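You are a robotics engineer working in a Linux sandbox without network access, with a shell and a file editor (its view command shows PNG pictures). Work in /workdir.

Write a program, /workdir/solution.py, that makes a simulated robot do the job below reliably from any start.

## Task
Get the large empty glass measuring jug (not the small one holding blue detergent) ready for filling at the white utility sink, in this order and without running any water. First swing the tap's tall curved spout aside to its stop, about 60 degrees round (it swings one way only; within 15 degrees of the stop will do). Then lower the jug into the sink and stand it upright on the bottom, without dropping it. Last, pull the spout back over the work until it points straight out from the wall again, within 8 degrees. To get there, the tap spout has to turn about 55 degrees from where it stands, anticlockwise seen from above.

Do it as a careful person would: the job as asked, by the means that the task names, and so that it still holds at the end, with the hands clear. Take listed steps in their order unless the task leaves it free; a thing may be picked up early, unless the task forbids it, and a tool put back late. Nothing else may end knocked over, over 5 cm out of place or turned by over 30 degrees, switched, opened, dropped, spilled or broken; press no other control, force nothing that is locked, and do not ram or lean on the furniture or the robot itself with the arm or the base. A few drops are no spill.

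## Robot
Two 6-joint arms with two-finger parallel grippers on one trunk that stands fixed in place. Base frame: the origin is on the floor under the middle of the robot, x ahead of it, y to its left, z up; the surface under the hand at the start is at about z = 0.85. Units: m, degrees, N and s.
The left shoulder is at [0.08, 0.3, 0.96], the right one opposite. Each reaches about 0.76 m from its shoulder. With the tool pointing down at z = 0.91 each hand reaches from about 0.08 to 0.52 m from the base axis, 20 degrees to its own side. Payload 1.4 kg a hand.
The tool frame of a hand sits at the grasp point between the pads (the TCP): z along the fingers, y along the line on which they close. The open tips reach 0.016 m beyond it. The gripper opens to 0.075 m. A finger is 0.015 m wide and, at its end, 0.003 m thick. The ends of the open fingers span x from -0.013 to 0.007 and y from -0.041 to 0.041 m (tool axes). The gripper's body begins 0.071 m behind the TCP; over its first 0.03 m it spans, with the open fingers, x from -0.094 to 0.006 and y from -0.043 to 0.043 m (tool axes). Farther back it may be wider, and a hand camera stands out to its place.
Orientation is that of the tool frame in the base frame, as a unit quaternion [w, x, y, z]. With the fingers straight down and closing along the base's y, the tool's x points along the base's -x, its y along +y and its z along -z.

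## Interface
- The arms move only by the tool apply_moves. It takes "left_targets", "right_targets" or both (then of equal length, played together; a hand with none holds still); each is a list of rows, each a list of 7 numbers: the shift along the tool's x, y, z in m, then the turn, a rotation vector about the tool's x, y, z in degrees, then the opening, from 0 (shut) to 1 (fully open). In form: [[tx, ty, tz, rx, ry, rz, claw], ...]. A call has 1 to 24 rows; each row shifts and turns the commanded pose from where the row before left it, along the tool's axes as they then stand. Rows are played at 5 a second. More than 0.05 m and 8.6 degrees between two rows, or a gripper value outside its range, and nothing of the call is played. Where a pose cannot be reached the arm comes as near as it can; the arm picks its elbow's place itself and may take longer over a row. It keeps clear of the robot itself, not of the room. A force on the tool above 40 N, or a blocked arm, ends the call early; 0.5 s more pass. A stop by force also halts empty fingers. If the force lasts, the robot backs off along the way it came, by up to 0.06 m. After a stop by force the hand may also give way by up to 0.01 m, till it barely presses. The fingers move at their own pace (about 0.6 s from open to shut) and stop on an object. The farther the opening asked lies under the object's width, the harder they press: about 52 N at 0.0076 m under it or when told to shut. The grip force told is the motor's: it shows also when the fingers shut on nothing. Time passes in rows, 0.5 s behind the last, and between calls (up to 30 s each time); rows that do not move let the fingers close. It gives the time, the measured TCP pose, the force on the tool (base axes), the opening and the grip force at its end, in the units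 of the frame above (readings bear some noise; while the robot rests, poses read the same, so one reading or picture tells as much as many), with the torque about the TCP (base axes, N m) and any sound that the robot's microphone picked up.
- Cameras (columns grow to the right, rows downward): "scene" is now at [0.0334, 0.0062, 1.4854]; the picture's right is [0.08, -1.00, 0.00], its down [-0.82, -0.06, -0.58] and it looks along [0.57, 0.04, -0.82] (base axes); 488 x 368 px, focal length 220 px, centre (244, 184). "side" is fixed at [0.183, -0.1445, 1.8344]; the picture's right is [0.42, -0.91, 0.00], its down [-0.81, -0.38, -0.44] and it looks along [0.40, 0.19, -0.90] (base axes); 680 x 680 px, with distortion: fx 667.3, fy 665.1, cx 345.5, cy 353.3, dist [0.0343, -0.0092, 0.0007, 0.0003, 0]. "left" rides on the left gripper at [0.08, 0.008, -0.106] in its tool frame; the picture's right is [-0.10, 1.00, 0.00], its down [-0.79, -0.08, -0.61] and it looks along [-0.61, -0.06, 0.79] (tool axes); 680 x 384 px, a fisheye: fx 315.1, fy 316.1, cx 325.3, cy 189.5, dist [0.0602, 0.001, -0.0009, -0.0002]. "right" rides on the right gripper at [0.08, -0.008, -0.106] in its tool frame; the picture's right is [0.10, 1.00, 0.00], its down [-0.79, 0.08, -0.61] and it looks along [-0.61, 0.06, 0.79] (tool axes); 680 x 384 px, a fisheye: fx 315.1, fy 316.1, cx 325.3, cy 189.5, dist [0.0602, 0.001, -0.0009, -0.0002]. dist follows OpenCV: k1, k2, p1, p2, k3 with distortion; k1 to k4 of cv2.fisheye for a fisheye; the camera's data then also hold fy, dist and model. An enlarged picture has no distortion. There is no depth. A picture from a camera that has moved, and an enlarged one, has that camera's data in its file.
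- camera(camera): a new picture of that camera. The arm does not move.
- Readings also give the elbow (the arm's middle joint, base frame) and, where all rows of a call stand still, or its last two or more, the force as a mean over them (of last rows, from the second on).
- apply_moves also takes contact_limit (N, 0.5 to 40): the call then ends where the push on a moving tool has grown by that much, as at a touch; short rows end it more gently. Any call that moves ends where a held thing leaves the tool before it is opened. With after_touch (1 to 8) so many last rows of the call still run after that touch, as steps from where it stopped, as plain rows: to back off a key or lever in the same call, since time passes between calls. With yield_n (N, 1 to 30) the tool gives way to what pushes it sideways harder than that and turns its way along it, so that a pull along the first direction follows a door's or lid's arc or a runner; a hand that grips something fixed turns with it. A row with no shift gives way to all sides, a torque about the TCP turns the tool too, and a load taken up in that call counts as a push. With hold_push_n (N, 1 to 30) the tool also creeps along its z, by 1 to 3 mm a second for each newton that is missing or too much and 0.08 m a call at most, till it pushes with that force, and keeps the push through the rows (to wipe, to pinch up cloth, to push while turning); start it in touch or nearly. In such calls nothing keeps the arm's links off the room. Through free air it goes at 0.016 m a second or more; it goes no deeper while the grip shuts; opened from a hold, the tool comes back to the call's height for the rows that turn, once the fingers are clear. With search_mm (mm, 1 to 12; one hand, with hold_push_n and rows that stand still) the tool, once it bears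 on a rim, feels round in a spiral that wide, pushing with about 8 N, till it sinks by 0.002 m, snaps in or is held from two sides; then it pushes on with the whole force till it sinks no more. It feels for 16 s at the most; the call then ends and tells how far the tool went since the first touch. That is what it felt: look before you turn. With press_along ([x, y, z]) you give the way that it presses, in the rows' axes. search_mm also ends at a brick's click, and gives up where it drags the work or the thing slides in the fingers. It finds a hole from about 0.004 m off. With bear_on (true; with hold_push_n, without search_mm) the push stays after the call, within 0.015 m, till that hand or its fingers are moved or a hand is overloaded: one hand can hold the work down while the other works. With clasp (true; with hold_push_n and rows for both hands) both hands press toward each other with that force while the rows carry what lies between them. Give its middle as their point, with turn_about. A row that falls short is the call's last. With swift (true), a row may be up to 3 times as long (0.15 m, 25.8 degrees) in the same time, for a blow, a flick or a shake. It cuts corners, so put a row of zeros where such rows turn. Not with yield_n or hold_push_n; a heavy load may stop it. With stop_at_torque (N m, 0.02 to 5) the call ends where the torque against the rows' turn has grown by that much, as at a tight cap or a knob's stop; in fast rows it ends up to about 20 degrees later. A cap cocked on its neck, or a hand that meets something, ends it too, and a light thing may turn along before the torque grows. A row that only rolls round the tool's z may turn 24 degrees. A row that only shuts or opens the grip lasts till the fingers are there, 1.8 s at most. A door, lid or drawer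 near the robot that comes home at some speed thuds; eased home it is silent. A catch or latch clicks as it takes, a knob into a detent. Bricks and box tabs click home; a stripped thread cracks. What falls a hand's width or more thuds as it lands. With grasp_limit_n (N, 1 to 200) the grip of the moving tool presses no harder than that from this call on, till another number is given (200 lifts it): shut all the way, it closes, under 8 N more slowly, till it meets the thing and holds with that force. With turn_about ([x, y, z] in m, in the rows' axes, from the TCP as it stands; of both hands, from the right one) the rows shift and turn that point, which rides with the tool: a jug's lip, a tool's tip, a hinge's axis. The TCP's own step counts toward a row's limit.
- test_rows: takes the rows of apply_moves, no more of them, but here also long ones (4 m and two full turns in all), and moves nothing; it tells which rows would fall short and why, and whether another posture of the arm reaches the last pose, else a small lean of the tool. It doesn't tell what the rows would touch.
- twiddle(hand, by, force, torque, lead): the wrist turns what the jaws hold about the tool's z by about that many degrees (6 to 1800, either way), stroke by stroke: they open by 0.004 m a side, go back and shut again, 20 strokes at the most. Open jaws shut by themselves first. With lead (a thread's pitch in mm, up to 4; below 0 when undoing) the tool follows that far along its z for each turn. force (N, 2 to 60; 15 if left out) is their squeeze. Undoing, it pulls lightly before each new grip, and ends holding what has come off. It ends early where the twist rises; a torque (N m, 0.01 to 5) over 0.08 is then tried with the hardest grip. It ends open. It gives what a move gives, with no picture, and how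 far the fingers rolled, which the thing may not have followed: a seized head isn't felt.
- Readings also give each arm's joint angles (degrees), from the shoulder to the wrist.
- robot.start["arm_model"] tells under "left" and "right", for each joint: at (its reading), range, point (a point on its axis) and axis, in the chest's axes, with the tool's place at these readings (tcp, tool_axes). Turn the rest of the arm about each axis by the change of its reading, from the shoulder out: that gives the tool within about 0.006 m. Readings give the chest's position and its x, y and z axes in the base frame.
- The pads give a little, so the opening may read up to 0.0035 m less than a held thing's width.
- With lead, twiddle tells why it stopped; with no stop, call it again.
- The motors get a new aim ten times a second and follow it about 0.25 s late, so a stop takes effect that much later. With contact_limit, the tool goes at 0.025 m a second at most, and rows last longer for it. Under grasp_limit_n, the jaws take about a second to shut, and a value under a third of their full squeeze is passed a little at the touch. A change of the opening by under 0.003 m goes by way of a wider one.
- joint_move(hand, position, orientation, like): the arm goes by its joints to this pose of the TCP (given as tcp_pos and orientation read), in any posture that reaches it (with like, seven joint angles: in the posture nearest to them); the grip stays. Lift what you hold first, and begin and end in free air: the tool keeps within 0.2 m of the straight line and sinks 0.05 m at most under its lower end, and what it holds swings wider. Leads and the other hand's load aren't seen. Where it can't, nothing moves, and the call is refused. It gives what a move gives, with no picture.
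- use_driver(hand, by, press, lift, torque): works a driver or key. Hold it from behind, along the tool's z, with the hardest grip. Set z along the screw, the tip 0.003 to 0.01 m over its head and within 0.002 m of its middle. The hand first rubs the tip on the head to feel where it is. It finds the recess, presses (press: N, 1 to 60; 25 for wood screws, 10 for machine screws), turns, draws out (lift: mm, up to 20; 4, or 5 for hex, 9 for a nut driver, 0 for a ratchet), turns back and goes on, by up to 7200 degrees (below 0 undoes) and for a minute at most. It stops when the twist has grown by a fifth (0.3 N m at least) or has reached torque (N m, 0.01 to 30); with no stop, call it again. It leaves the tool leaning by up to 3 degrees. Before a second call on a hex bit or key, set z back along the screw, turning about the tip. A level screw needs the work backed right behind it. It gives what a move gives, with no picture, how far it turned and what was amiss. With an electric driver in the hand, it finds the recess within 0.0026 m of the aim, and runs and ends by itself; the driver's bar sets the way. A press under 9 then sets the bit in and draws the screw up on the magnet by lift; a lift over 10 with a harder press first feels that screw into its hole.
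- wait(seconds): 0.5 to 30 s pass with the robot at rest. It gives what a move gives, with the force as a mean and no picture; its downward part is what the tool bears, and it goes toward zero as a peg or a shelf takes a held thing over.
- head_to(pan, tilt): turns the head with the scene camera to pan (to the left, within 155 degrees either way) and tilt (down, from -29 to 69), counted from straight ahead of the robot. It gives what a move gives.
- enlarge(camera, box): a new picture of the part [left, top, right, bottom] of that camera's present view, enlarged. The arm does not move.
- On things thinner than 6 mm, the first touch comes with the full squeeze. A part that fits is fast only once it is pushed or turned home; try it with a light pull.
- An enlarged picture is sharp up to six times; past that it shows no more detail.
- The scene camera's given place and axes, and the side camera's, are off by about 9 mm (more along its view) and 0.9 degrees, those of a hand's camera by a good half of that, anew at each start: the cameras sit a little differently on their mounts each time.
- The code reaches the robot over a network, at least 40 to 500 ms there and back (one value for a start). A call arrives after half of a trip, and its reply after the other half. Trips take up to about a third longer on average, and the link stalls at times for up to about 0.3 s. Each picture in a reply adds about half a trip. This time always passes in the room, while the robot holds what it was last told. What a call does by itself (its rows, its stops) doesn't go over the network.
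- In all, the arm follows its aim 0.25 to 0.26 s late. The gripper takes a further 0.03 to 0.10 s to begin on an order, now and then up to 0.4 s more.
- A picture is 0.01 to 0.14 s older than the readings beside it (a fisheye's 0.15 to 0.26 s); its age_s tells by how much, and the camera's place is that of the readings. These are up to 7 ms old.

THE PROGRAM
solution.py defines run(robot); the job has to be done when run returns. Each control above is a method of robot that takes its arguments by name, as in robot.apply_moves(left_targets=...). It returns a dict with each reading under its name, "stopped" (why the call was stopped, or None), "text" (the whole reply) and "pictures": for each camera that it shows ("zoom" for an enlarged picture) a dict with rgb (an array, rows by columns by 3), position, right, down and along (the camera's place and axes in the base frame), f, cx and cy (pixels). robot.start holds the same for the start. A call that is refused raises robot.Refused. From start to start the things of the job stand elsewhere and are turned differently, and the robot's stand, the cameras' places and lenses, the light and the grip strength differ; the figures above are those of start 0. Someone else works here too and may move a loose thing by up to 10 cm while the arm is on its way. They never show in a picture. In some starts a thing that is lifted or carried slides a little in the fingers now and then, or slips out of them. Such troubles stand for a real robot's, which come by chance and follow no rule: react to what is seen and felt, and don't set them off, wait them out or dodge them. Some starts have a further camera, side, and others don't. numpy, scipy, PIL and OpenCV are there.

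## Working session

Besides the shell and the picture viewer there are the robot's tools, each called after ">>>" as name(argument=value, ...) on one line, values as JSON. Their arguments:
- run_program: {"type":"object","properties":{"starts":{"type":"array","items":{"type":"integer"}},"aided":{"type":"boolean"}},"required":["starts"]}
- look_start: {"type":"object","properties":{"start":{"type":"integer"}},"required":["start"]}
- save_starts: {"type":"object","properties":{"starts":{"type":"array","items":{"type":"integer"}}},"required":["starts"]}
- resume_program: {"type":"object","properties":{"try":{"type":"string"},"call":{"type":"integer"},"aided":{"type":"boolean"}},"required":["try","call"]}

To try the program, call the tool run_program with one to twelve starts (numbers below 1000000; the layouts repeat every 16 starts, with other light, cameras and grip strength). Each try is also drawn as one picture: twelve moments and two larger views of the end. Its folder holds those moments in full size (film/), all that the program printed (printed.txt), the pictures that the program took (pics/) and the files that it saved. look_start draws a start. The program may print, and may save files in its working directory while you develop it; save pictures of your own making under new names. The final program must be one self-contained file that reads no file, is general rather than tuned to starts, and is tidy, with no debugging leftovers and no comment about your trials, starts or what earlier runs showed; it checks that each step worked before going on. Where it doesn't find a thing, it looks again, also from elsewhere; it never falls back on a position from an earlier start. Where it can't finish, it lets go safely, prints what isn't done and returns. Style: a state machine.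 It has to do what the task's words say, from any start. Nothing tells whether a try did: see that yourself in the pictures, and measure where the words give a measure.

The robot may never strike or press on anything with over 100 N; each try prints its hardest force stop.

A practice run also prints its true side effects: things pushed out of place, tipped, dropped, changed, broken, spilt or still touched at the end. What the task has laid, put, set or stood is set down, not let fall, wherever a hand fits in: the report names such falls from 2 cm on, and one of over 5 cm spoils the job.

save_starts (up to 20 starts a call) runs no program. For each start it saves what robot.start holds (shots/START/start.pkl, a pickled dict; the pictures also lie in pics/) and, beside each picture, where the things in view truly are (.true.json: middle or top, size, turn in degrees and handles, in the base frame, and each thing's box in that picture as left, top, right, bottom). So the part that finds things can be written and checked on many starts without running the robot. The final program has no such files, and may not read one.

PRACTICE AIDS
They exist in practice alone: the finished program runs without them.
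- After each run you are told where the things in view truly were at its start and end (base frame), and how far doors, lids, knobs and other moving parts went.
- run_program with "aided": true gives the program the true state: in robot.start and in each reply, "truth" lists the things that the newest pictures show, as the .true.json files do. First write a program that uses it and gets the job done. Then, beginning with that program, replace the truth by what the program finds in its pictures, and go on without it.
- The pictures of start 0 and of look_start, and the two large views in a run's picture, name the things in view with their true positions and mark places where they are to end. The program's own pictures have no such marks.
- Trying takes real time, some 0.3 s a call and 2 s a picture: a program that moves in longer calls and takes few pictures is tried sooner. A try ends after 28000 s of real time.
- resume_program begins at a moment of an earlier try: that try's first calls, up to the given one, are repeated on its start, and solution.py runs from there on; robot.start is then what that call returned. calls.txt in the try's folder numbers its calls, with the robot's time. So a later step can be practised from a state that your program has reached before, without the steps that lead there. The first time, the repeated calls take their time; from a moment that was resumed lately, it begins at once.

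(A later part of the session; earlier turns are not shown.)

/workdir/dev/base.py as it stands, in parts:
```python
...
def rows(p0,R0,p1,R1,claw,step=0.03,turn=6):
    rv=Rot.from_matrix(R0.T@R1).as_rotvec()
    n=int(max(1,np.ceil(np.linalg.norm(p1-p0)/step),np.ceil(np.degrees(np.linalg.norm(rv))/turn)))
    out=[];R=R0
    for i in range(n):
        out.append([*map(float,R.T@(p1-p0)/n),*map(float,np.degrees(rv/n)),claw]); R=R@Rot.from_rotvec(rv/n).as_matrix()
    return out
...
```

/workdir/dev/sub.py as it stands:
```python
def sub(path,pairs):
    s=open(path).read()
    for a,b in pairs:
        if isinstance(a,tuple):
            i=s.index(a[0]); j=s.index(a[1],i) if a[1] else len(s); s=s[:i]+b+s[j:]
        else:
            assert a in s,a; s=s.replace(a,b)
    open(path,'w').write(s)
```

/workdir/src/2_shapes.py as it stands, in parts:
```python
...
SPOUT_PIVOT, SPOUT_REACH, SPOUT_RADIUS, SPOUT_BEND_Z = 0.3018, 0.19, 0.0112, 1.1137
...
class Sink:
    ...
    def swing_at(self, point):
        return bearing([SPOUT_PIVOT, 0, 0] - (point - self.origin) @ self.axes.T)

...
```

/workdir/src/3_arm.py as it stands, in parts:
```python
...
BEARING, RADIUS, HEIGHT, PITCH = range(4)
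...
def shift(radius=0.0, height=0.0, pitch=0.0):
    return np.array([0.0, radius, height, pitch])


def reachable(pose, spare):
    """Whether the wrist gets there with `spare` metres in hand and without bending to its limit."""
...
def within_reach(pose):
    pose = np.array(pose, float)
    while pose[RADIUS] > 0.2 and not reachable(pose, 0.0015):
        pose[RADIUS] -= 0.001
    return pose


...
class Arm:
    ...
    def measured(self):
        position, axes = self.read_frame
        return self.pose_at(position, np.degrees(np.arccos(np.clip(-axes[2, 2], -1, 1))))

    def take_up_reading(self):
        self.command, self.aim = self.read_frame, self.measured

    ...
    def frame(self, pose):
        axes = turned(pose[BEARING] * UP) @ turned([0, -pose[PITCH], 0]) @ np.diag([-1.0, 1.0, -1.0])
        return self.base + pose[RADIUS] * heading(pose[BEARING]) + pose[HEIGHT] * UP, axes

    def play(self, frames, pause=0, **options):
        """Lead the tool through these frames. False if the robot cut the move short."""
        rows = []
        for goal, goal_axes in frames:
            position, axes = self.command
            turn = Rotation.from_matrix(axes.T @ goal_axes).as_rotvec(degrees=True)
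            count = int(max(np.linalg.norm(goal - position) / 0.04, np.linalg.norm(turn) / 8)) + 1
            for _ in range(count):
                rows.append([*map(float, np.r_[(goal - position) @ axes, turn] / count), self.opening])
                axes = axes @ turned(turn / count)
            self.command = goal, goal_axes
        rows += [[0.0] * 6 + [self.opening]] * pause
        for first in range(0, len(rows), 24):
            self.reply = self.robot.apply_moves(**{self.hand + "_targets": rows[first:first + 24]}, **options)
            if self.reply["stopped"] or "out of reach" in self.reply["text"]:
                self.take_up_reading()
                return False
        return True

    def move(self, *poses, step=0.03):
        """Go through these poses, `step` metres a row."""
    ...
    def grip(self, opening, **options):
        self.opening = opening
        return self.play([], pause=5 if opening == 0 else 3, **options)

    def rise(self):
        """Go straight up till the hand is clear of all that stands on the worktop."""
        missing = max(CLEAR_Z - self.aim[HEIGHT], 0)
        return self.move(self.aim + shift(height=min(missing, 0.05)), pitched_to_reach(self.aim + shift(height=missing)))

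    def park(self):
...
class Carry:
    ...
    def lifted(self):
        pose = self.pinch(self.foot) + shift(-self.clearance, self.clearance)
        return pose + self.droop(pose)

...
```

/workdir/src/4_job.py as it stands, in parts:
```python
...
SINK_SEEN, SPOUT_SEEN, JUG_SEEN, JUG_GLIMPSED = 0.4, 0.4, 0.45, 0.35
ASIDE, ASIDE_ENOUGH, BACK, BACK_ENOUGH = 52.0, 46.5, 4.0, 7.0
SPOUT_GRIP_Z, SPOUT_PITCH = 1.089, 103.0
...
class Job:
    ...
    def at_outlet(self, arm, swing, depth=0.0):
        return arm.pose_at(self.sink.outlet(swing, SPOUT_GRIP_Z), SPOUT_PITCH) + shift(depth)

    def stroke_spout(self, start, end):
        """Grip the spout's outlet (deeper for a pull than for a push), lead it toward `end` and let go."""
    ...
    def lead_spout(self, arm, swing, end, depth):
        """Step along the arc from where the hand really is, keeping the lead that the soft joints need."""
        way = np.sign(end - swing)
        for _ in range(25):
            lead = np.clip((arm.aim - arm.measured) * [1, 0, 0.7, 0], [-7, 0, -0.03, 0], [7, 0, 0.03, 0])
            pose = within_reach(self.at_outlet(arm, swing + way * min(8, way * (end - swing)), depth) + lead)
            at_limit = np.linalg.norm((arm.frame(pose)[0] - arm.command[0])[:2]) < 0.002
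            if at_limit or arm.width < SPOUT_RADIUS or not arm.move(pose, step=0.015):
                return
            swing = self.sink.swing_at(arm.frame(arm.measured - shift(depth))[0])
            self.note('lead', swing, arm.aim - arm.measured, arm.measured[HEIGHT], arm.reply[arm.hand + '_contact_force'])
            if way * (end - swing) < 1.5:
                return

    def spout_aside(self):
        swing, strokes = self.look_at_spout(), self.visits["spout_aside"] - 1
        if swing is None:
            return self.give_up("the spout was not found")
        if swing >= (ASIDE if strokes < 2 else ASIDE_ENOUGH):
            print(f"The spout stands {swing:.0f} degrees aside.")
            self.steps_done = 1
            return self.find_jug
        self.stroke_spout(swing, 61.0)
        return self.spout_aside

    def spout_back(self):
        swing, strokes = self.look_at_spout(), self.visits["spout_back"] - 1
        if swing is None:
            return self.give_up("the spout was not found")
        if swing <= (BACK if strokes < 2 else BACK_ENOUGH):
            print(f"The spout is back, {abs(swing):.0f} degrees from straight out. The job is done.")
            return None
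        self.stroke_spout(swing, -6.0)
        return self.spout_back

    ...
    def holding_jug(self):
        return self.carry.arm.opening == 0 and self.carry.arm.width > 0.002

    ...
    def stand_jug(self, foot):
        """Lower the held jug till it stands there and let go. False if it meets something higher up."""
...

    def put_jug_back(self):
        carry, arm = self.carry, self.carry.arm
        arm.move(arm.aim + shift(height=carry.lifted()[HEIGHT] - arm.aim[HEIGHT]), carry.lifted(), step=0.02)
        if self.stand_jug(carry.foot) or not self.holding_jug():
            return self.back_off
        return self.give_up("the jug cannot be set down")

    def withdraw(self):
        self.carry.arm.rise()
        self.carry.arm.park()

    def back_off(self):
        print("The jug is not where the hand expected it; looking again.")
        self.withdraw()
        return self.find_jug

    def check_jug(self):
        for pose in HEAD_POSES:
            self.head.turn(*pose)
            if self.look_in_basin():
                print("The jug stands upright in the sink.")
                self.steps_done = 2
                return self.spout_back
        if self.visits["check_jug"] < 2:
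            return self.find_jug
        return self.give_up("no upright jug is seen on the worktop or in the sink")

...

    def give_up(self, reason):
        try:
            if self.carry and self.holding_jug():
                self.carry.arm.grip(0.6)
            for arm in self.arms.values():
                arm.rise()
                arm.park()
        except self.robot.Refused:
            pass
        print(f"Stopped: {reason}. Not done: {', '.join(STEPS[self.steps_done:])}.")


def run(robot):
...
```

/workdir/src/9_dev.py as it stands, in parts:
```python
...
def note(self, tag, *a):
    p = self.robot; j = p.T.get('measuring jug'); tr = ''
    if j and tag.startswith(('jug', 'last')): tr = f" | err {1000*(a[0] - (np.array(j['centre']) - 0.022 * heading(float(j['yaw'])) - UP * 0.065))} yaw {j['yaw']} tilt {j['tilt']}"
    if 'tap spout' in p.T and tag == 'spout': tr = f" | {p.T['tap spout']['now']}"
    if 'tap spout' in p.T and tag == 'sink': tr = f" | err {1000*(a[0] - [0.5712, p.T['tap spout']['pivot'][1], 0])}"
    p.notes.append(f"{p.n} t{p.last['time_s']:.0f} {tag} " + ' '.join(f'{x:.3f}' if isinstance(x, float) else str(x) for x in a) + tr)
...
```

```bash
cd /workdir && cat src/1_edges.py src/2_shapes.py
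```

```text
"""Make the large measuring jug ready for filling at the utility sink.

The spout is swung aside, the jug is stood on the bottom of the sink and the spout is pulled back. Everything is
found by fitting outlines to the pictures. The jug is carried by a pinch on its rim; only the left arm reaches down
into the sink, so the right one first brings the jug to the worktop's near corner where that is needed.
"""
from collections import Counter, namedtuple

import cv2
import numpy as np
from scipy.spatial.transform import Rotation

# ---------------------------------------------------------------- geometry

UP = np.array([0.0, 0.0, 1.0])


def unit(v):
    return v / (np.linalg.norm(v, axis=-1, keepdims=True) + 1e-12)


def heading(degrees):
    """Level unit vector(s) at this angle from the base's x."""
    a = np.radians(degrees)
    return np.stack([np.cos(a), np.sin(a), np.zeros_like(a)], -1)


def bearing(v):
    return np.degrees(np.arctan2(v[..., 1], v[..., 0]))


def turned(rotation_vector):
    return Rotation.from_rotvec(np.asarray(rotation_vector, float), degrees=True).as_matrix()


def grid(*axes):
    return np.stack(np.meshgrid(*axes, indexing="ij"), -1).reshape(-1, len(axes))


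def curve(corners, count):
    """An outline: evenly spaced points and tangents. Seen from above, the brighter side is on the right."""
    corners = np.asarray(corners, float)
    run = np.r_[0, np.cumsum(np.linalg.norm(np.diff(corners, axis=0), axis=1))]
    at = (np.arange(count) + 0.5) * run[-1] / count
    ahead, behind = (np.stack([np.interp(at + d, run, c) for c in corners.T], -1) for d in (5e-4, -5e-4))
    return (ahead + behind) / 2, unit(ahead - behind)


def joined(*outlines):
    return tuple(np.concatenate(part, -2) for part in zip(*outlines))


def tube(spine, radius, eye):
    """Both silhouettes of a tube, brighter outside."""
    points, tangents = spine
    side = radius * unit(np.cross(tangents, eye - points))
    return joined((points + side, tangents), (points - side, -tangents))


# ---------------------------------------------------------------- edges in pictures

class View:
    """A picture with its camera and its edges."""

    BINS = 16

    def __init__(self, picture, mount=np.zeros(6)):
        self.rgb = np.asarray(picture["rgb"])
        self.size = np.array(self.rgb.shape[1::-1])
        self.told_eye = np.array(picture["position"], float)
        self.told_axes = np.array([picture[k] for k in ("right", "down", "along")], float)
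        self.focal = np.array([picture["f"], picture.get("fy", picture["f"])], float)
        self.centre = np.array([picture["cx"], picture["cy"]], float) - 0.5
        self.fisheye = picture["dist"] if picture.get("model") == "fisheye" else None
        self.mounted(mount)
        log = cv2.GaussianBlur(np.log(self.rgb.astype(np.float32) + 25), (0, 0), 1.0)
        self.slopes = [cv2.Sobel(log, -1, dx, 1 - dx, scale=1 / 8) for dx in (1, 0)]
        self.steepness = np.sqrt((self.slopes[0] ** 2 + self.slopes[1] ** 2).mean(-1))
        self.grain = 0.003 + 1.5 * float(np.percentile(self.steepness, 35))

    def mounted(self, error):
        """Correct the camera's place by a shift and a turn in its own axes."""
        self.eye = self.told_eye + error[:3] @ self.told_axes
        self.axes = turned(error[3:]) @ self.told_axes
        return self

    def leaning(self, pivot, turn):
        """Correct the camera's place by a turn about a point."""
        self.eye = pivot + turned(turn) @ (self.told_eye - pivot)
        self.axes = self.told_axes @ turned(turn).T
        return self

    def project(self, points):
        local = (points - self.eye) @ self.axes.T
        flat, depth = local[..., :2], local[..., 2:]
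        if self.fisheye is None:
            return self.centre + self.focal * flat / np.maximum(depth, 1e-3)
        angle = np.arctan2(np.linalg.norm(flat, axis=-1, keepdims=True), depth)
        bent = angle * (1 + sum(k * angle ** (2 * i + 2) for i, k in enumerate(self.fisheye)))
        return self.centre + self.focal * unit(flat) * bent

    def pixels_per_metre(self, points):
        return self.focal[0] / np.maximum((points - self.eye) @ self.axes[2], 0.05)

    def trace(self, outline):
        """Pixels and normals of an outline; the normals point to the side that should be brighter."""
        points, tangents = outline
        pixels = self.project(points)
        along = unit(self.project(points + 1e-3 * tangents) - pixels)
        return pixels, along[..., ::-1] * [-1, 1]

    def shows(self, pixels):
        return np.all((pixels >= 2) & (pixels < self.size - 3), -1)

    @staticmethod
    def sample(image, pixels):
        at = pixels.astype(np.float32)
        return cv2.remap(image, at[..., 0], at[..., 1], cv2.INTER_LINEAR, borderMode=cv2.BORDER_REPLICATE)

    def edge(self, sx, sy, nx, ny, reverse):
        """Strength and worth (0 to 1) of an edge across a normal; `reverse` weighs one that darkens along it."""
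        across, along = sx * nx + sy * ny, sx * ny - sy * nx
        strength = np.maximum(np.sqrt((across ** 2).mean(-1)) - 1.5 * np.sqrt((along ** 2).mean(-1)), 0)
        return strength, np.where(across.sum(-1) > 0, 1.0, reverse) / (1 + (self.grain / (strength + 1e-6)) ** 2)

    def survey(self, outline, slack, reverse):
        """Score many placings of an outline at once, allowing `slack` pixels."""
        disc = cv2.getStructuringElement(cv2.MORPH_ELLIPSE, (2 * slack + 1,) * 2)
        maps = []
        for nx, ny, _ in heading(np.arange(self.BINS) * 360 / self.BINS).astype(np.float32):
            worth = self.edge(*self.slopes, nx, ny, reverse)[1].astype(np.float32)
            maps.append(cv2.GaussianBlur(cv2.dilate(worth, disc), (0, 0), 0.5 * slack))
        pixels, normals = self.trace(outline)
        bins = np.rint(bearing(normals) * self.BINS / 360).astype(int) % self.BINS
        at = np.clip(np.rint(pixels), 0, self.size - 1).astype(int)
        return np.where(self.shows(pixels), np.array(maps)[bins, at[..., 1], at[..., 0]], 0.25).mean(-1)

    def nearest_edges(self, pixels, normals, reach):
        """For each point: the offset along its normal to the likeliest edge, and that edge's worth."""
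        offsets = np.arange(-reach - 0.5, reach + 0.6, 0.5)
        line = pixels[:, None] + offsets[:, None] * normals[:, None]
        side = normals[:, None, ::-1] * [-1, 1]
        sx, sy = (np.mean([self.sample(s, line + k * side) for k in (-1.5, 0, 1.5)], 0) for s in self.slopes)
        strength, worth = self.edge(sx, sy, normals[:, :1, None], normals[:, 1:, None], 0.4)
        before, here, after = strength[:, :-2], strength[:, 1:-1], strength[:, 2:]
        worth = worth[:, 1:-1] * ((here >= before) & (here > after))
        best = np.argmax(worth * here ** 0.2 * np.exp(-0.7 * (offsets[1:-1] / reach) ** 2), 1)
        pick = np.arange(len(pixels)), best
        fine = 0.25 * (before - after)[pick] / np.minimum((before - 2 * here + after)[pick], -1e-9)
        return offsets[1:-1][best] + np.clip(fine, -0.25, 0.25), worth[pick] * self.shows(pixels)


def fit(sketch, guess, spread, reaches, prior=None):
    """Pull a model onto the pictures' edges.

    sketch(x) lists pairs of a view and an outline. Returns x and, for each pair, the share of the outline
    that lies on an edge.
    """
    def traced(x):
        return [(view, *view.trace(outline)) for view, outline in sketch(x)]

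    x, spread = np.array(guess, float), np.array(spread, float)
    prior = x.copy() if prior is None else prior
    for reach in reaches:
        now = traced(x)
        offset, worth = np.concatenate([view.nearest_edges(p, n, reach) for view, p, n in now], 1)
        pixels, normals = (np.concatenate([entry[i] for entry in now]) for i in (1, 2))
        moved = [np.concatenate([p for _, p, _ in traced(x + 0.01 * step)]) for step in np.diag(spread)]
        slope = np.stack([((p - pixels) * normals).sum(1) / 0.01 for p in moved], 1)
        move, scale = np.zeros(len(x)), float(reach)
        for _ in range(5):
            weight = 0.25 * worth / (1 + ((offset - slope @ move) / scale) ** 2) ** 2
            move = np.linalg.solve(slope.T * weight @ slope + np.eye(len(x)),
                                   slope.T @ (weight * offset) + (prior - x) / spread)
            scale = max(0.6 * scale, 0.3 * reach, 1.2)
        x += move * spread
    return x, [view.nearest_edges(p, n, 1.5)[1].sum() / max(view.shows(p).sum(), 0.6 * len(p))
               for view, p, n in traced(x)]


# ---------------------------------------------------------------- the shapes of things

WORKTOP_Z, RIM_Z, BASIN_Z = 0.85, 0.86, 0.55
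WORKTOP_FRONT, WORKTOP_BACK, WORKTOP_LEFT = -0.2417, 0.327, -0.370
SINK_HALF = np.array([0.2447, 0.28])
SPOUT_PIVOT, SPOUT_REACH, SPOUT_RADIUS, SPOUT_BEND_Z = 0.3018, 0.19, 0.0112, 1.1137
JUG_RADIUS, JUG_FOOT_RADIUS, JUG_HEIGHT = 0.05, 0.045, 0.13
HANDLE = np.array([[0.052, 0.112], [0.078, 0.109], [0.086, 0.1], [0.086, 0.047], [0.078, 0.039], [0.052, 0.034]])


def rounded_box(half, radius, z):
    arcs = [np.r_[(half - radius) * sign, z] + radius * heading(90 * i + np.linspace(0, 90, 6))
            for i, sign in enumerate([(1, 1), (-1, 1), (-1, -1), (1, -1)])]
    return np.vstack(arcs + [arcs[0][:1]])


FURNITURE = joined(
    curve(rounded_box(SINK_HALF - 0.0084, 0.0273, RIM_Z), 70),
    curve(rounded_box(SINK_HALF, 0.0357, RIM_Z)[18:4:-1], 60),
    curve([[0.26, 0.277, RIM_Z], [0.3513, 0.277, RIM_Z], [0.3513, -0.277, RIM_Z], [0.26, -0.277, RIM_Z]], 30),
    curve([0.0304, 0, BASIN_Z + 0.002] + 0.0453 * heading(np.linspace(0, 360, 40)), 24),
    curve([[WORKTOP_FRONT, -0.8, WORKTOP_Z], [WORKTOP_FRONT, WORKTOP_LEFT, WORKTOP_Z],
           [WORKTOP_BACK, WORKTOP_LEFT, WORKTOP_Z], [WORKTOP_BACK, -0.8, WORKTOP_Z]], 60))


class Sink:
    """The sink's frame: the origin is on the floor under the basin's middle, x points to the wall."""

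    def __init__(self, x, y, yaw):
        self.pose = np.array([x, y, yaw], float)
        self.origin, self.axes = np.array([x, y, 0.0]), turned(yaw * UP).T

    def at(self, local):
        return self.origin + np.asarray(local, float) @ self.axes

    def place(self, outline):
        return self.at(outline[0]), outline[1] @ self.axes

    def outlet(self, swing, z):
        return self.at([SPOUT_PIVOT, 0, z] + SPOUT_REACH * heading(180.0 + swing))

    def swing_at(self, point):
        return bearing([SPOUT_PIVOT, 0, 0] - (point - self.origin) @ self.axes.T)

    def spout(self, swing):
        """Centre line of the spout, swung this many degrees from straight out."""
        out, bend = heading(180.0 + swing), np.radians(np.linspace(0, 180, 25))[:, None]
        arc = SPOUT_REACH / 2 * (out * (1 - np.cos(bend)) + UP * np.sin(bend)) + UP * SPOUT_BEND_Z
        spine = np.vstack([UP * 0.96, arc, out * SPOUT_REACH + UP * 1.063]) + [SPOUT_PIVOT, 0, 0]
        return self.place(curve(spine, 80))

    def worktop_places(self):
        return self.at(grid(np.arange(WORKTOP_FRONT, WORKTOP_BACK, 0.006),
                            np.arange(WORKTOP_LEFT, WORKTOP_LEFT - 0.6, -0.006), [WORKTOP_Z]))

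    def basin_places(self):
        return self.at(grid(np.arange(-0.17, 0.18, 0.005), np.arange(-0.2, 0.21, 0.005), [BASIN_Z]))


def jug_outline(foot, eye, count):
    """Outline of an upright jug, or of many: the rim, the sides and the near edge of the foot."""
    foot = np.asarray(foot, float)[..., None, :]
    facing = bearing(eye - foot)
    half = np.degrees(np.arccos(np.minimum(JUG_RADIUS / np.linalg.norm((eye - foot)[..., :2], axis=-1), 1)))
    span = np.linspace(-0.92, 0.92, count)

    def wall(angles, share):
        radius = JUG_FOOT_RADIUS + share * (JUG_RADIUS - JUG_FOOT_RADIUS)
        return foot + radius * heading(angles) + share * JUG_HEIGHT * UP

    def arc(angles, share, way):
        return wall(angles, share), way * heading(angles + 90)

    def side(way):
        points = wall(facing + way * half, np.linspace(0.06, 0.94, 3 * count // 4)[:, None])
        return points, way * unit(np.gradient(points, axis=-2))

    return joined(arc(facing + 180 + span * (180 - half), 1, 1), arc(facing + span * half, 1, -1),
                  side(1), side(-1), arc(facing + span * half, 0, 1))


# ---------------------------------------------------------------- finding things

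MOUNT_SPREAD = [0.004, 0.004, 0.007, 0.5, 0.5, 0.5]
Jug = namedtuple("Jug", "foot handle")


def rough_sink(view):
    """The sink's likeliest pose anywhere in front of the robot."""
    places = grid(np.arange(0.4, 0.75, 0.01), np.arange(-0.35, 0.55, 0.01), [0.0])
    found = []
    for yaw in range(-15, 16, 3):
        points, tangents = Sink(0, 0, yaw).place(FURNITURE)
        scores = view.survey((points + places[:, None], tangents), 2, 0.2)
        found.append((scores.max(), *places[scores.argmax(), :2], yaw))
    return Sink(*max(found)[1:])


def fit_sink(rough, views, tap_view):
    """Fit the sink's pose and the head camera's mounting together. Returns both and how well they fit."""
    def sketch(x, views):
        return [(view.mounted(x[3:9]), Sink(*x[:3]).place(FURNITURE)) for view in views]

    def with_spout(x):
        spout = tube(Sink(*x[:3]).spout(x[9]), SPOUT_RADIUS, tap_view.mounted(x[3:9]).eye)
        return sketch(x, views) + [(tap_view, spout)]

    spread, prior = [0.1, 0.1, 5] + MOUNT_SPREAD + [10], np.r_[rough.pose, np.zeros(7)]
    x, _ = fit(lambda x: sketch(x, views[:2]), prior, spread, (8, 6, 4, 3))
    x, _ = fit(lambda x: sketch(x, views), x, spread, (8, 6, 4, 3, 2), prior)
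    x[9] = prior[9] = rough_swing(tap_view.mounted(x[3:9]), Sink(*x[:3]))
    x, shares = fit(with_spout, x, spread, (4, 3, 2, 2), prior)
    return Sink(*x[:3]), x[3:9], min(shares)


def rough_swing(view, sink):
    """The angle at which the spout's silhouette covers most of what glitters against the plain wall."""
    glitter = cv2.GaussianBlur(view.steepness ** 2 / (view.steepness ** 2 + (2.5 * view.grain) ** 2), (0, 0), 1.0)

    def covered(swing):
        spine, cover = sink.spout(swing)[0], np.zeros(glitter.shape, np.uint8)
        for (u, v), scale in zip(view.project(spine), view.pixels_per_metre(spine)):
            cv2.circle(cover, (int(16 * u), int(16 * v)), int(16 * SPOUT_RADIUS * scale), 1, -1, shift=4)
        return (glitter[cover > 0] - 0.3).sum()

    return max(np.arange(-8.0, 69.0, 0.5), key=covered)


def fit_swing(view, sink):
    """The spout's angle from straight out, and how well its outline fits."""
    x, shares = fit(lambda x: [(view, tube(sink.spout(x[0]), SPOUT_RADIUS, view.eye))],
                    [rough_swing(view, sink)], [10], (4, 3, 2))
    return x[0], shares[0]


def holds_blue(view, foot):
    body = foot + np.linspace(0.01, 0.05, 9)[None, :, None] * UP
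    red, _, blue = np.median(view.sample(view.rgb, view.project(body))[0], 0)
    return blue + 10 > 1.4 * (red + 10)


def likely_places(view, places, slack):
    """The few places, well apart, where the jug's outline finds most edges."""
    scores = view.survey(jug_outline(places, view.eye, 16), slack, 0.3)
    for _ in range(4):
        best = places[scores.argmax()]
        scores[np.linalg.norm(places - best, axis=1) < 0.015] = 0
        yield best


def fit_jug(view, places):
    """The foot of the empty jug that fits best among these places, and how well it fits."""
    found = [fit(lambda x: [(view, jug_outline(x, view.eye, 32))], guess, [0.02, 0.02, 0.002], (4, 3, 2))
             for guess in likely_places(view, places, 2)]
    return max(((foot, 0 if holds_blue(view, foot) else share) for foot, (share,) in found), key=lambda f: f[1])


def jug_from_hand(view, tcp, foot):
    """How far from `foot` the hand's camera finds the jug, across its line of sight, and how well that fits."""
    def sketch(x):
        return [(view.leaning(tcp, x[3:]), jug_outline(foot + x[:3], view.eye, 32))]

    guesses = list(likely_places(view, around(foot, 0.024, 0.004, np.arange(-0.02, 0.021, 0.004)), 4))
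    x, (share,) = max((fit(sketch, np.r_[guess - foot, 0, 0, 0], [0.008] * 3 + [2.5, 2.5, 0.5], (10, 7, 5, 3, 2),
                           np.zeros(6)) for guess in guesses), key=lambda f: f[1])
    sight = unit(foot + JUG_HEIGHT * UP - view.told_eye)
    return x[:3] - (x[:3] @ sight) * sight, share


def jug_in_place(view, foot):
    """How much of the jug's outline the dark hand leaves in sight, and the share of that which is there."""
    pixels, normals = view.trace(jug_outline(foot, view.eye, 32))
    beside = view.sample(view.rgb, pixels + np.array([-5, 0, 5])[:, None, None] * normals).max(-1)
    in_sight = beside.min(0) > 0.45 * np.percentile(view.rgb.max(-1), 75)
    return in_sight.mean(), view.nearest_edges(pixels, normals, 2)[1][in_sight].sum() / max(in_sight.sum(), 1)


def handle_direction(view, foot):
    angles = np.arange(0.0, 360.0, 3.0)
    spines = [curve(foot + HANDLE[:, :1] * heading(angle) + HANDLE[:, 1:] * UP, 24) for angle in angles]
    points, tangents = tube(tuple(map(np.array, zip(*spines))), 0.0065, view.eye)
    return angles[view.survey((points, -tangents), 1, 0.6).argmax()]


def around(point, span, step, heights=(0.0,)):
    shifts = np.arange(-span, span + step / 2, step)
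    return point + grid(shifts, shifts, heights)


class Head:
    """The head and its camera."""

    def __init__(self, robot):
        self.robot, self.pose, self.plain, self.mount = robot, None, None, np.zeros(6)

    def turn(self, pan, tilt):
        if self.pose != (pan, tilt):
            self.robot.head_to(pan=pan, tilt=tilt)
            self.pose = (pan, tilt)
            self.plain = View(self.robot.camera(camera="scene")["pictures"]["scene"])

    def close_up(self, point, width):
        """An enlarged view, about `width` metres across at the point."""
        size = self.plain.size
        half = size / 2 * np.clip(width * self.plain.pixels_per_metre(point) / size[0], 1 / 6, 0.9)
        middle = np.clip(self.plain.project(point), half, size - half)
        box = [int(round(edge)) for edge in np.r_[middle - half, middle + half]]
        return View(self.robot.enlarge(camera="scene", box=box)["pictures"]["zoom"], self.mount)
```

```bash
cd /workdir && ls runs | tail -12; for d in runs/007*; do echo "== $d"; grep -E " (spout|lead|!!)" $d/notes.txt | cut -d' ' -f3- | cut -c1-140; done
```

```text
005_start2
005_start3
005_start4
005_start5
005_start8
006_start13
006_start2
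006_start6
006_start7
007_start13
007_start3
007_start6
== runs/007_start13
spout -0.031 0.588 | 0.0
spout grip 0.023 [-0.045 -0.    -0.     0.008]
lead 6.733 [-0.267 -0.001 -0.001 -1.262] 1.091 [8.1, 5.3, -0.8]
lead 11.827 [-1.031 -0.001  0.001 -0.587] 1.087 [8.9, 7.1, 1.0]
lead 14.774 [-2.344 -0.002  0.002 -0.259] 1.087 [8.4, 8.1, 0.5]
lead 18.511 [-3.457 -0.001  0.004  0.25 ] 1.086 [-2.1, 5.2, -0.1]
lead 31.369 [-2.188 -0.001  0.006  0.795] 1.086 [-0.6, 1.3, -0.2]
lead 39.730 [-2.084  0.     0.007  1.813] 1.086 [-16.1, -4.8, 1.2]
lead 49.316 [-1.673 -0.001  0.007  1.924] 1.086 [-10.2, -1.5, 0.0]
lead 58.290 [-1.411 -0.003  0.038  6.293] 1.056 [-9.1, -1.7, -0.3]
lead 55.966 [-2.392 -0.004  0.031  3.458] 1.084 [15.6, 9.9, 0.3]
lead 55.841 [-3.417 -0.004  0.022  2.304] 1.089 [12.4, 10.4, -0.7]
lead 56.431 [-4.344 -0.003  0.022  3.269] 1.082 [4.0, 8.8, 0.1]
lead 56.298 [-5.28  -0.003  0.017  1.593] 1.088 [-4.3, 6.8, -0.2]
lead 56.912 [-6.082 -0.003  0.022  2.906] 1.079 [-4.0, 8.1, 0.4]
lead 57.094 [-6.764 -0.002  0.014  0.986] 1.090 [11.0, 13.8, -0.3]
lead 57.830 [-7.272 -0.003  0.011  1.126] 1.088 [11.2, 15.3, 1.1]
stopped in row 1 (right hand): the arm was blocked (hand on something outside); the commanded pose is now the measured one []
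spout 54.219 0.767 | 54.4
spout 54.220 0.774 | 54.4
spout grip 0.024 [-0.396  0.001 -0.006 -0.829]
lead 49.320 [ 1.156 -0.003  0.011  0.158] 1.083 [2.8, -0.7, -1.7]
lead 46.498 [ 2.468 -0.004  0.013  0.806] 1.083 [7.8, 1.6, -1.6]
lead 43.258 [ 3.698 -0.003  0.015  1.304] 1.084 [10.5, 0.1, -1.5]
lead 41.592 [ 5.324 -0.004  0.015  1.654] 1.084 [3.0, -4.6, -1.1]
lead 22.358 [ 2.426 -0.004  0.015  1.95 ] 1.085 [-0.8, -2.7, -1.8]
lead 14.866 [ 2.636 -0.003  0.014  2.153] 1.085 [-8.7, -8.5, -3.4]
lead 6.711 [ 2.738 -0.004  0.013  2.055] 1.086 [-5.8, -6.3, -1.8]
lead -3.553 [ 2.364 -0.007  0.039  4.99 ] 1.059 [4.9, 0.5, -2.6]
lead -1.434 [ 3.319 -0.007  0.028  2.482] 1.088 [7.8, 0.4, -3.0]
None ['right hand out of reach, approached as far as the arm can: row 1 (row 1: the arm is stretched; short by 0.016 m and 1.0 degrees)']
spout -3.050 0.565 | -3.0
== runs/007_start3
spout 0.114 0.556 | 0.0
spout grip 0.023 [ 0.051 -0.002  0.003  0.384]
lead 4.550 [-1.097  0.004 -0.005 -0.28 ] 1.092 [-6.8, 1.7, -0.4]
lead 10.697 [-1.615  0.002 -0.007 -0.332] 1.092 [-6.2, 3.1, -0.1]
lead 17.676 [-1.892  0.001 -0.008 -0.732] 1.092 [-5.6, 3.7, -0.1]
lead 24.714 [-2.11   0.002 -0.009 -1.041] 1.092 [-4.7, 4.0, -0.4]
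lead 31.671 [-2.298  0.003 -0.01  -0.937] 1.093 [-6.6, 4.3, 0.3]
lead 38.665 [-2.435  0.003 -0.011 -1.17 ] 1.093 [-6.4, 5.3, 0.1]
lead 45.575 [-2.515  0.004 -0.012 -1.077] 1.093 [-7.9, 5.1, 0.0]
lead 52.728 [-2.48   0.003 -0.013 -1.251] 1.093 [-9.4, 5.9, 0.8]
lead 60.123 [-2.325  0.003 -0.014 -1.417] 1.094 [-12.3, 6.3, -0.2]
spout 56.450 0.733 | 56.8
spout 56.450 0.731 | 56.8
spout grip 0.022 [-0.094 -0.001  0.006  0.586]
lead 48.866 [ 0.157 -0.001 -0.011 -2.709] 1.096 [13.0, -4.0, 0.1]
lead 41.611 [ 0.25  -0.002 -0.014 -2.946] 1.095 [7.9, -1.7, 0.4]
lead 34.148 [ 0.313 -0.002 -0.015 -3.011] 1.095 [11.7, -2.3, 1.2]
lead 27.384 [ 0.578 -0.003 -0.016 -3.194] 1.094 [13.1, -2.6, 0.7]
lead 20.720 [ 0.932 -0.002 -0.016 -3.19 ] 1.094 [8.6, -1.7, 1.2]
lead 14.278 [ 1.345 -0.003 -0.016 -3.369] 1.093 [5.1, -1.5, 1.1]
lead 7.563 [ 1.69  -0.003 -0.015 -2.969] 1.093 [4.7, -3.1, 0.5]
lead -0.629 [ 1.623 -0.003 -0.015 -3.085] 1.093 [5.7, -1.7, 1.6]
lead -6.019 [ 1.634 -0.002 -0.014 -3.027] 1.093 [4.7, -1.8, 0.4]
spout -4.695 0.575 | -4.8
== runs/007_start6
spout -0.230 0.637 | 0.0
spout grip 0.022 [ 0.072 -0.002  0.006  0.454]
lead 4.979 [-0.816  0.004 -0.009 -0.887] 1.094 [-8.6, 2.5, -0.7]
lead 11.012 [-1.295  0.004 -0.012 -1.5  ] 1.095 [-5.0, 3.4, 0.5]
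lead 17.177 [-1.697  0.004 -0.015 -1.872] 1.095 [-1.7, 3.0, 0.7]
lead 23.804 [-1.959  0.003 -0.017 -2.06 ] 1.095 [-5.2, 4.2, 0.8]
lead 30.539 [-2.115  0.004 -0.018 -2.433] 1.096 [-4.8, 4.0, 1.7]
lead 37.449 [-2.197  0.004 -0.019 -2.682] 1.096 [-8.3, 6.3, 0.1]
lead 44.587 [-2.126  0.004 -0.021 -2.797] 1.096 [-7.0, 6.0, 0.4]
lead 51.901 [-1.97   0.003 -0.022 -2.898] 1.097 [-7.8, 5.9, 0.7]
lead 55.956 [-1.897  0.009 -0.056 -7.191] 1.129 [-6.0, 4.9, 2.7]
lead 57.001 [-1.856  0.008 -0.054 -7.457] 1.113 [2.4, 1.8, 2.8]
None ['left hand out of reach, approached as far as the arm can: row 1 (row 1: the arm is stretched; short by 0.0 m and 3.0 degrees)']
spout 51.481 0.771 | 51.8
spout grip 0.023 [-0.335 -0.003 -0.003  0.47 ]
lead 55.701 [ 0.408  0.005 -0.011 -2.671] 1.103 [-15.9, 5.6, -0.8]
lead 57.043 [ 0.427  0.002 -0.006 -1.498] 1.087 [1.3, -0.5, 1.9]
spout 56.394 0.787 | 56.8
spout 56.402 0.784 | 56.8
spout grip 0.023 [-0.293 -0.    -0.006  0.445]
lead 50.198 [ 0.618 -0.005  0.045  4.222] 1.049 [16.7, -6.5, 0.0]
lead 44.120 [ 0.93  -0.005  0.036  2.672] 1.083 [8.5, -4.2, -0.4]
lead 38.040 [ 1.293 -0.005  0.032  2.274] 1.082 [5.7, -3.1, -0.7]
lead 32.188 [ 1.714 -0.005  0.029  2.437] 1.082 [10.9, -4.4, 0.5]
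lead 25.765 [ 2.028 -0.004  0.028  2.377] 1.081 [4.6, -4.7, 0.3]
lead 18.578 [ 2.176 -0.002  0.027  2.184] 1.082 [10.5, -5.2, -0.3]
lead 11.447 [ 2.319 -0.003  0.027  1.952] 1.081 [5.4, -4.2, -0.2]
lead 3.835 [ 2.343 -0.004  0.028  2.379] 1.080 [2.8, -2.8, 0.7]
lead -4.274 [ 2.268 -0.004  0.028  2.246] 1.081 [4.2, -3.7, 0.3]
lead -6.427 [ 2.116 -0.005  0.028  2.327] 1.081 [6.5, -3.1, -0.3]
spout -5.856 0.659 | -5.6
```

```bash
cd /workdir && cat > /tmp/e1.py <<'EOF'
exec(open('dev/sub.py').read())
sub('src/4_job.py', [
("ASIDE, ASIDE_ENOUGH, BACK, BACK_ENOUGH = 52.0, 46.5, 4.0, 7.0", "ASIDE_AIM, ASIDE, ASIDE_ENOUGH = 58.0, 50.0, 46.5\nBACK_AIM, BACK, BACK_ENOUGH = -1.0, 4.0, 7.0"),
(("        way = np.sign(end - swing)\n", "    def spout_aside(self):"), '''        way, stalls = np.sign(end - swing), 0
        while way * (end - swing) > 1.5 and stalls < 2 and arm.width > SPOUT_RADIUS:
            lead = np.clip((arm.aim - arm.measured) * [1, 0, 0.7, 0], [-7, 0, -0.03, 0], [7, 0, 0.03, 0])
            if not arm.move(self.at_outlet(arm, swing + way * min(7, way * (end - swing)), depth) + lead, step=0.012):
                return
            before, swing = swing, self.sink.swing_at(arm.frame(arm.measured - shift(depth))[0])
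            stalls += way * (swing - before) < 1
            self.note('lead', swing, arm.aim - arm.measured, arm.measured[HEIGHT], arm.width, arm.reply[arm.hand + '_contact_force'])

'''),
("self.stroke_spout(swing, 61.0)", "self.stroke_spout(swing, ASIDE_AIM)"),
("if swing <= (BACK if", "if abs(swing) <= (BACK if"),
("self.stroke_spout(swing, -6.0)", "self.stroke_spout(swing, BACK_AIM)"),
])
sub('src/3_arm.py', [("not reachable(pose, 0.0015)", "not reachable(pose, 0.004)")])
sub('src/2_shapes.py', [("np.arange(-8.0, 69.0, 0.5)", "np.arange(-12.0, 69.0, 0.5)")])
EOF
python3 /tmp/e1.py && sed -n 85,120p src/4_job.py && cat src/[1-4]*.py src/9_dev.py > solution.py && python3 -c "import solution"
```

```text
        arm = min(self.arms.values(), key=lambda arm: max(self.at_outlet(arm, swing)[RADIUS] for swing in (0, 56)))
        outlet = self.at_outlet(arm, start)
        pulling = self.at_outlet(arm, start + np.sign(end - start))[RADIUS] < outlet[RADIUS]
        grip, arm.opening = within_reach(outlet + shift(0.009 if pulling else -0.003)), 0.9
        if arm.move(grip + shift(-0.3, pitch=-30), grip + shift(-0.08)) and arm.move(grip, step=0.015):
            arm.grip(0, grasp_limit_n=20)
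            self.note('spout grip', arm.width, arm.measured - grip)
            self.lead_spout(arm, start, end, grip[RADIUS] - outlet[RADIUS])
            arm.move(np.r_[arm.measured[:2], SPOUT_GRIP_Z, SPOUT_PITCH])
        arm.grip(0.8, grasp_limit_n=200)
        arm.move(arm.aim + shift(-0.1), arm.aim + shift(-0.3, pitch=-30))
        arm.park()

    def lead_spout(self, arm, swing, end, depth):
        """Step along the arc from where the hand really is, keeping the lead that the soft joints need."""
        way, stalls = np.sign(end - swing), 0
        while way * (end - swing) > 1.5 and stalls < 2 and arm.width > SPOUT_RADIUS:
            lead = np.clip((arm.aim - arm.measured) * [1, 0, 0.7, 0], [-7, 0, -0.03, 0], [7, 0, 0.03, 0])
            if not arm.move(self.at_outlet(arm, swing + way * min(7, way * (end - swing)), depth) + lead, step=0.012):
                return
            before, swing = swing, self.sink.swing_at(arm.frame(arm.measured - shift(depth))[0])
            stalls += way * (swing - before) < 1
            self.note('lead', swing, arm.aim - arm.measured, arm.measured[HEIGHT], arm.width, arm.reply[arm.hand + '_contact_force'])

    def spout_aside(self):
        swing, strokes = self.look_at_spout(), self.visits["spout_aside"] - 1
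        if swing is None:
            return self.give_up("the spout was not found")
        if swing >= (ASIDE if strokes < 2 else ASIDE_ENOUGH):
            print(f"The spout stands {swing:.0f} degrees aside.")
            self.steps_done = 1
            return self.find_jug
        self.stroke_spout(swing, ASIDE_AIM)
        return self.spout_aside

    def spout_back(self):
```

```bash
cd /workdir && cat > /tmp/e2.py <<'EOF'
exec(open('dev/sub.py').read())
sub('src/4_job.py', [
(("    def put_jug_back(self):", "    def withdraw(self):"), '''    def return_jug(self):
        """Stand the held jug where it was taken from."""
        carry, arm = self.carry, self.carry.arm
        arm.move(arm.aim + shift(height=carry.lifted()[HEIGHT] - arm.aim[HEIGHT]), carry.lifted(), step=0.02)
        self.stand_jug(carry.foot)

    def put_jug_back(self):
        print("The jug cannot be taken to its place; putting it back.")
        self.return_jug()
        return self.give_up("the jug cannot be set down") if self.holding_jug() else self.back_off

'''),
('''        print("The jug is not where the hand expected it; looking again.")
''', '''        print("The hand has no hold of the jug; looking for it again.")
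'''),
('''                self.steps_done = 2
''', '''                self.steps_done, self.carry = 2, None
'''),
(("    def give_up(self, reason):", "        print(f\"Stopped:"), '''    def give_up(self, reason):
        """Open the fingers only once the jug is lowered onto something, and clear the hands."""
        try:
            if self.carry and self.holding_jug():
                self.return_jug()
            for arm in self.arms.values():
                arm.grip(max(arm.opening, 0.6))
                arm.rise()
                arm.park()
        except self.robot.Refused as refusal:
            print(f"The hands could not be cleared: {refusal}")
'''),
])
sub('src/3_arm.py', [
('''            self.reply = self.robot.apply_moves(**{self.hand + "_targets": rows[first:first + 24]}, **options)
''', '''            try:
                self.reply = self.robot.apply_moves(**{self.hand + "_targets": rows[first:first + 24]}, **options)
            except self.robot.Refused:
                self.take_up_reading()
                raise
'''),
])
EOF
python3 /tmp/e2.py && cat src/[1-4]*.py src/9_dev.py > solution.py && python3 -c "import solution"
```

```text
(no output)
```

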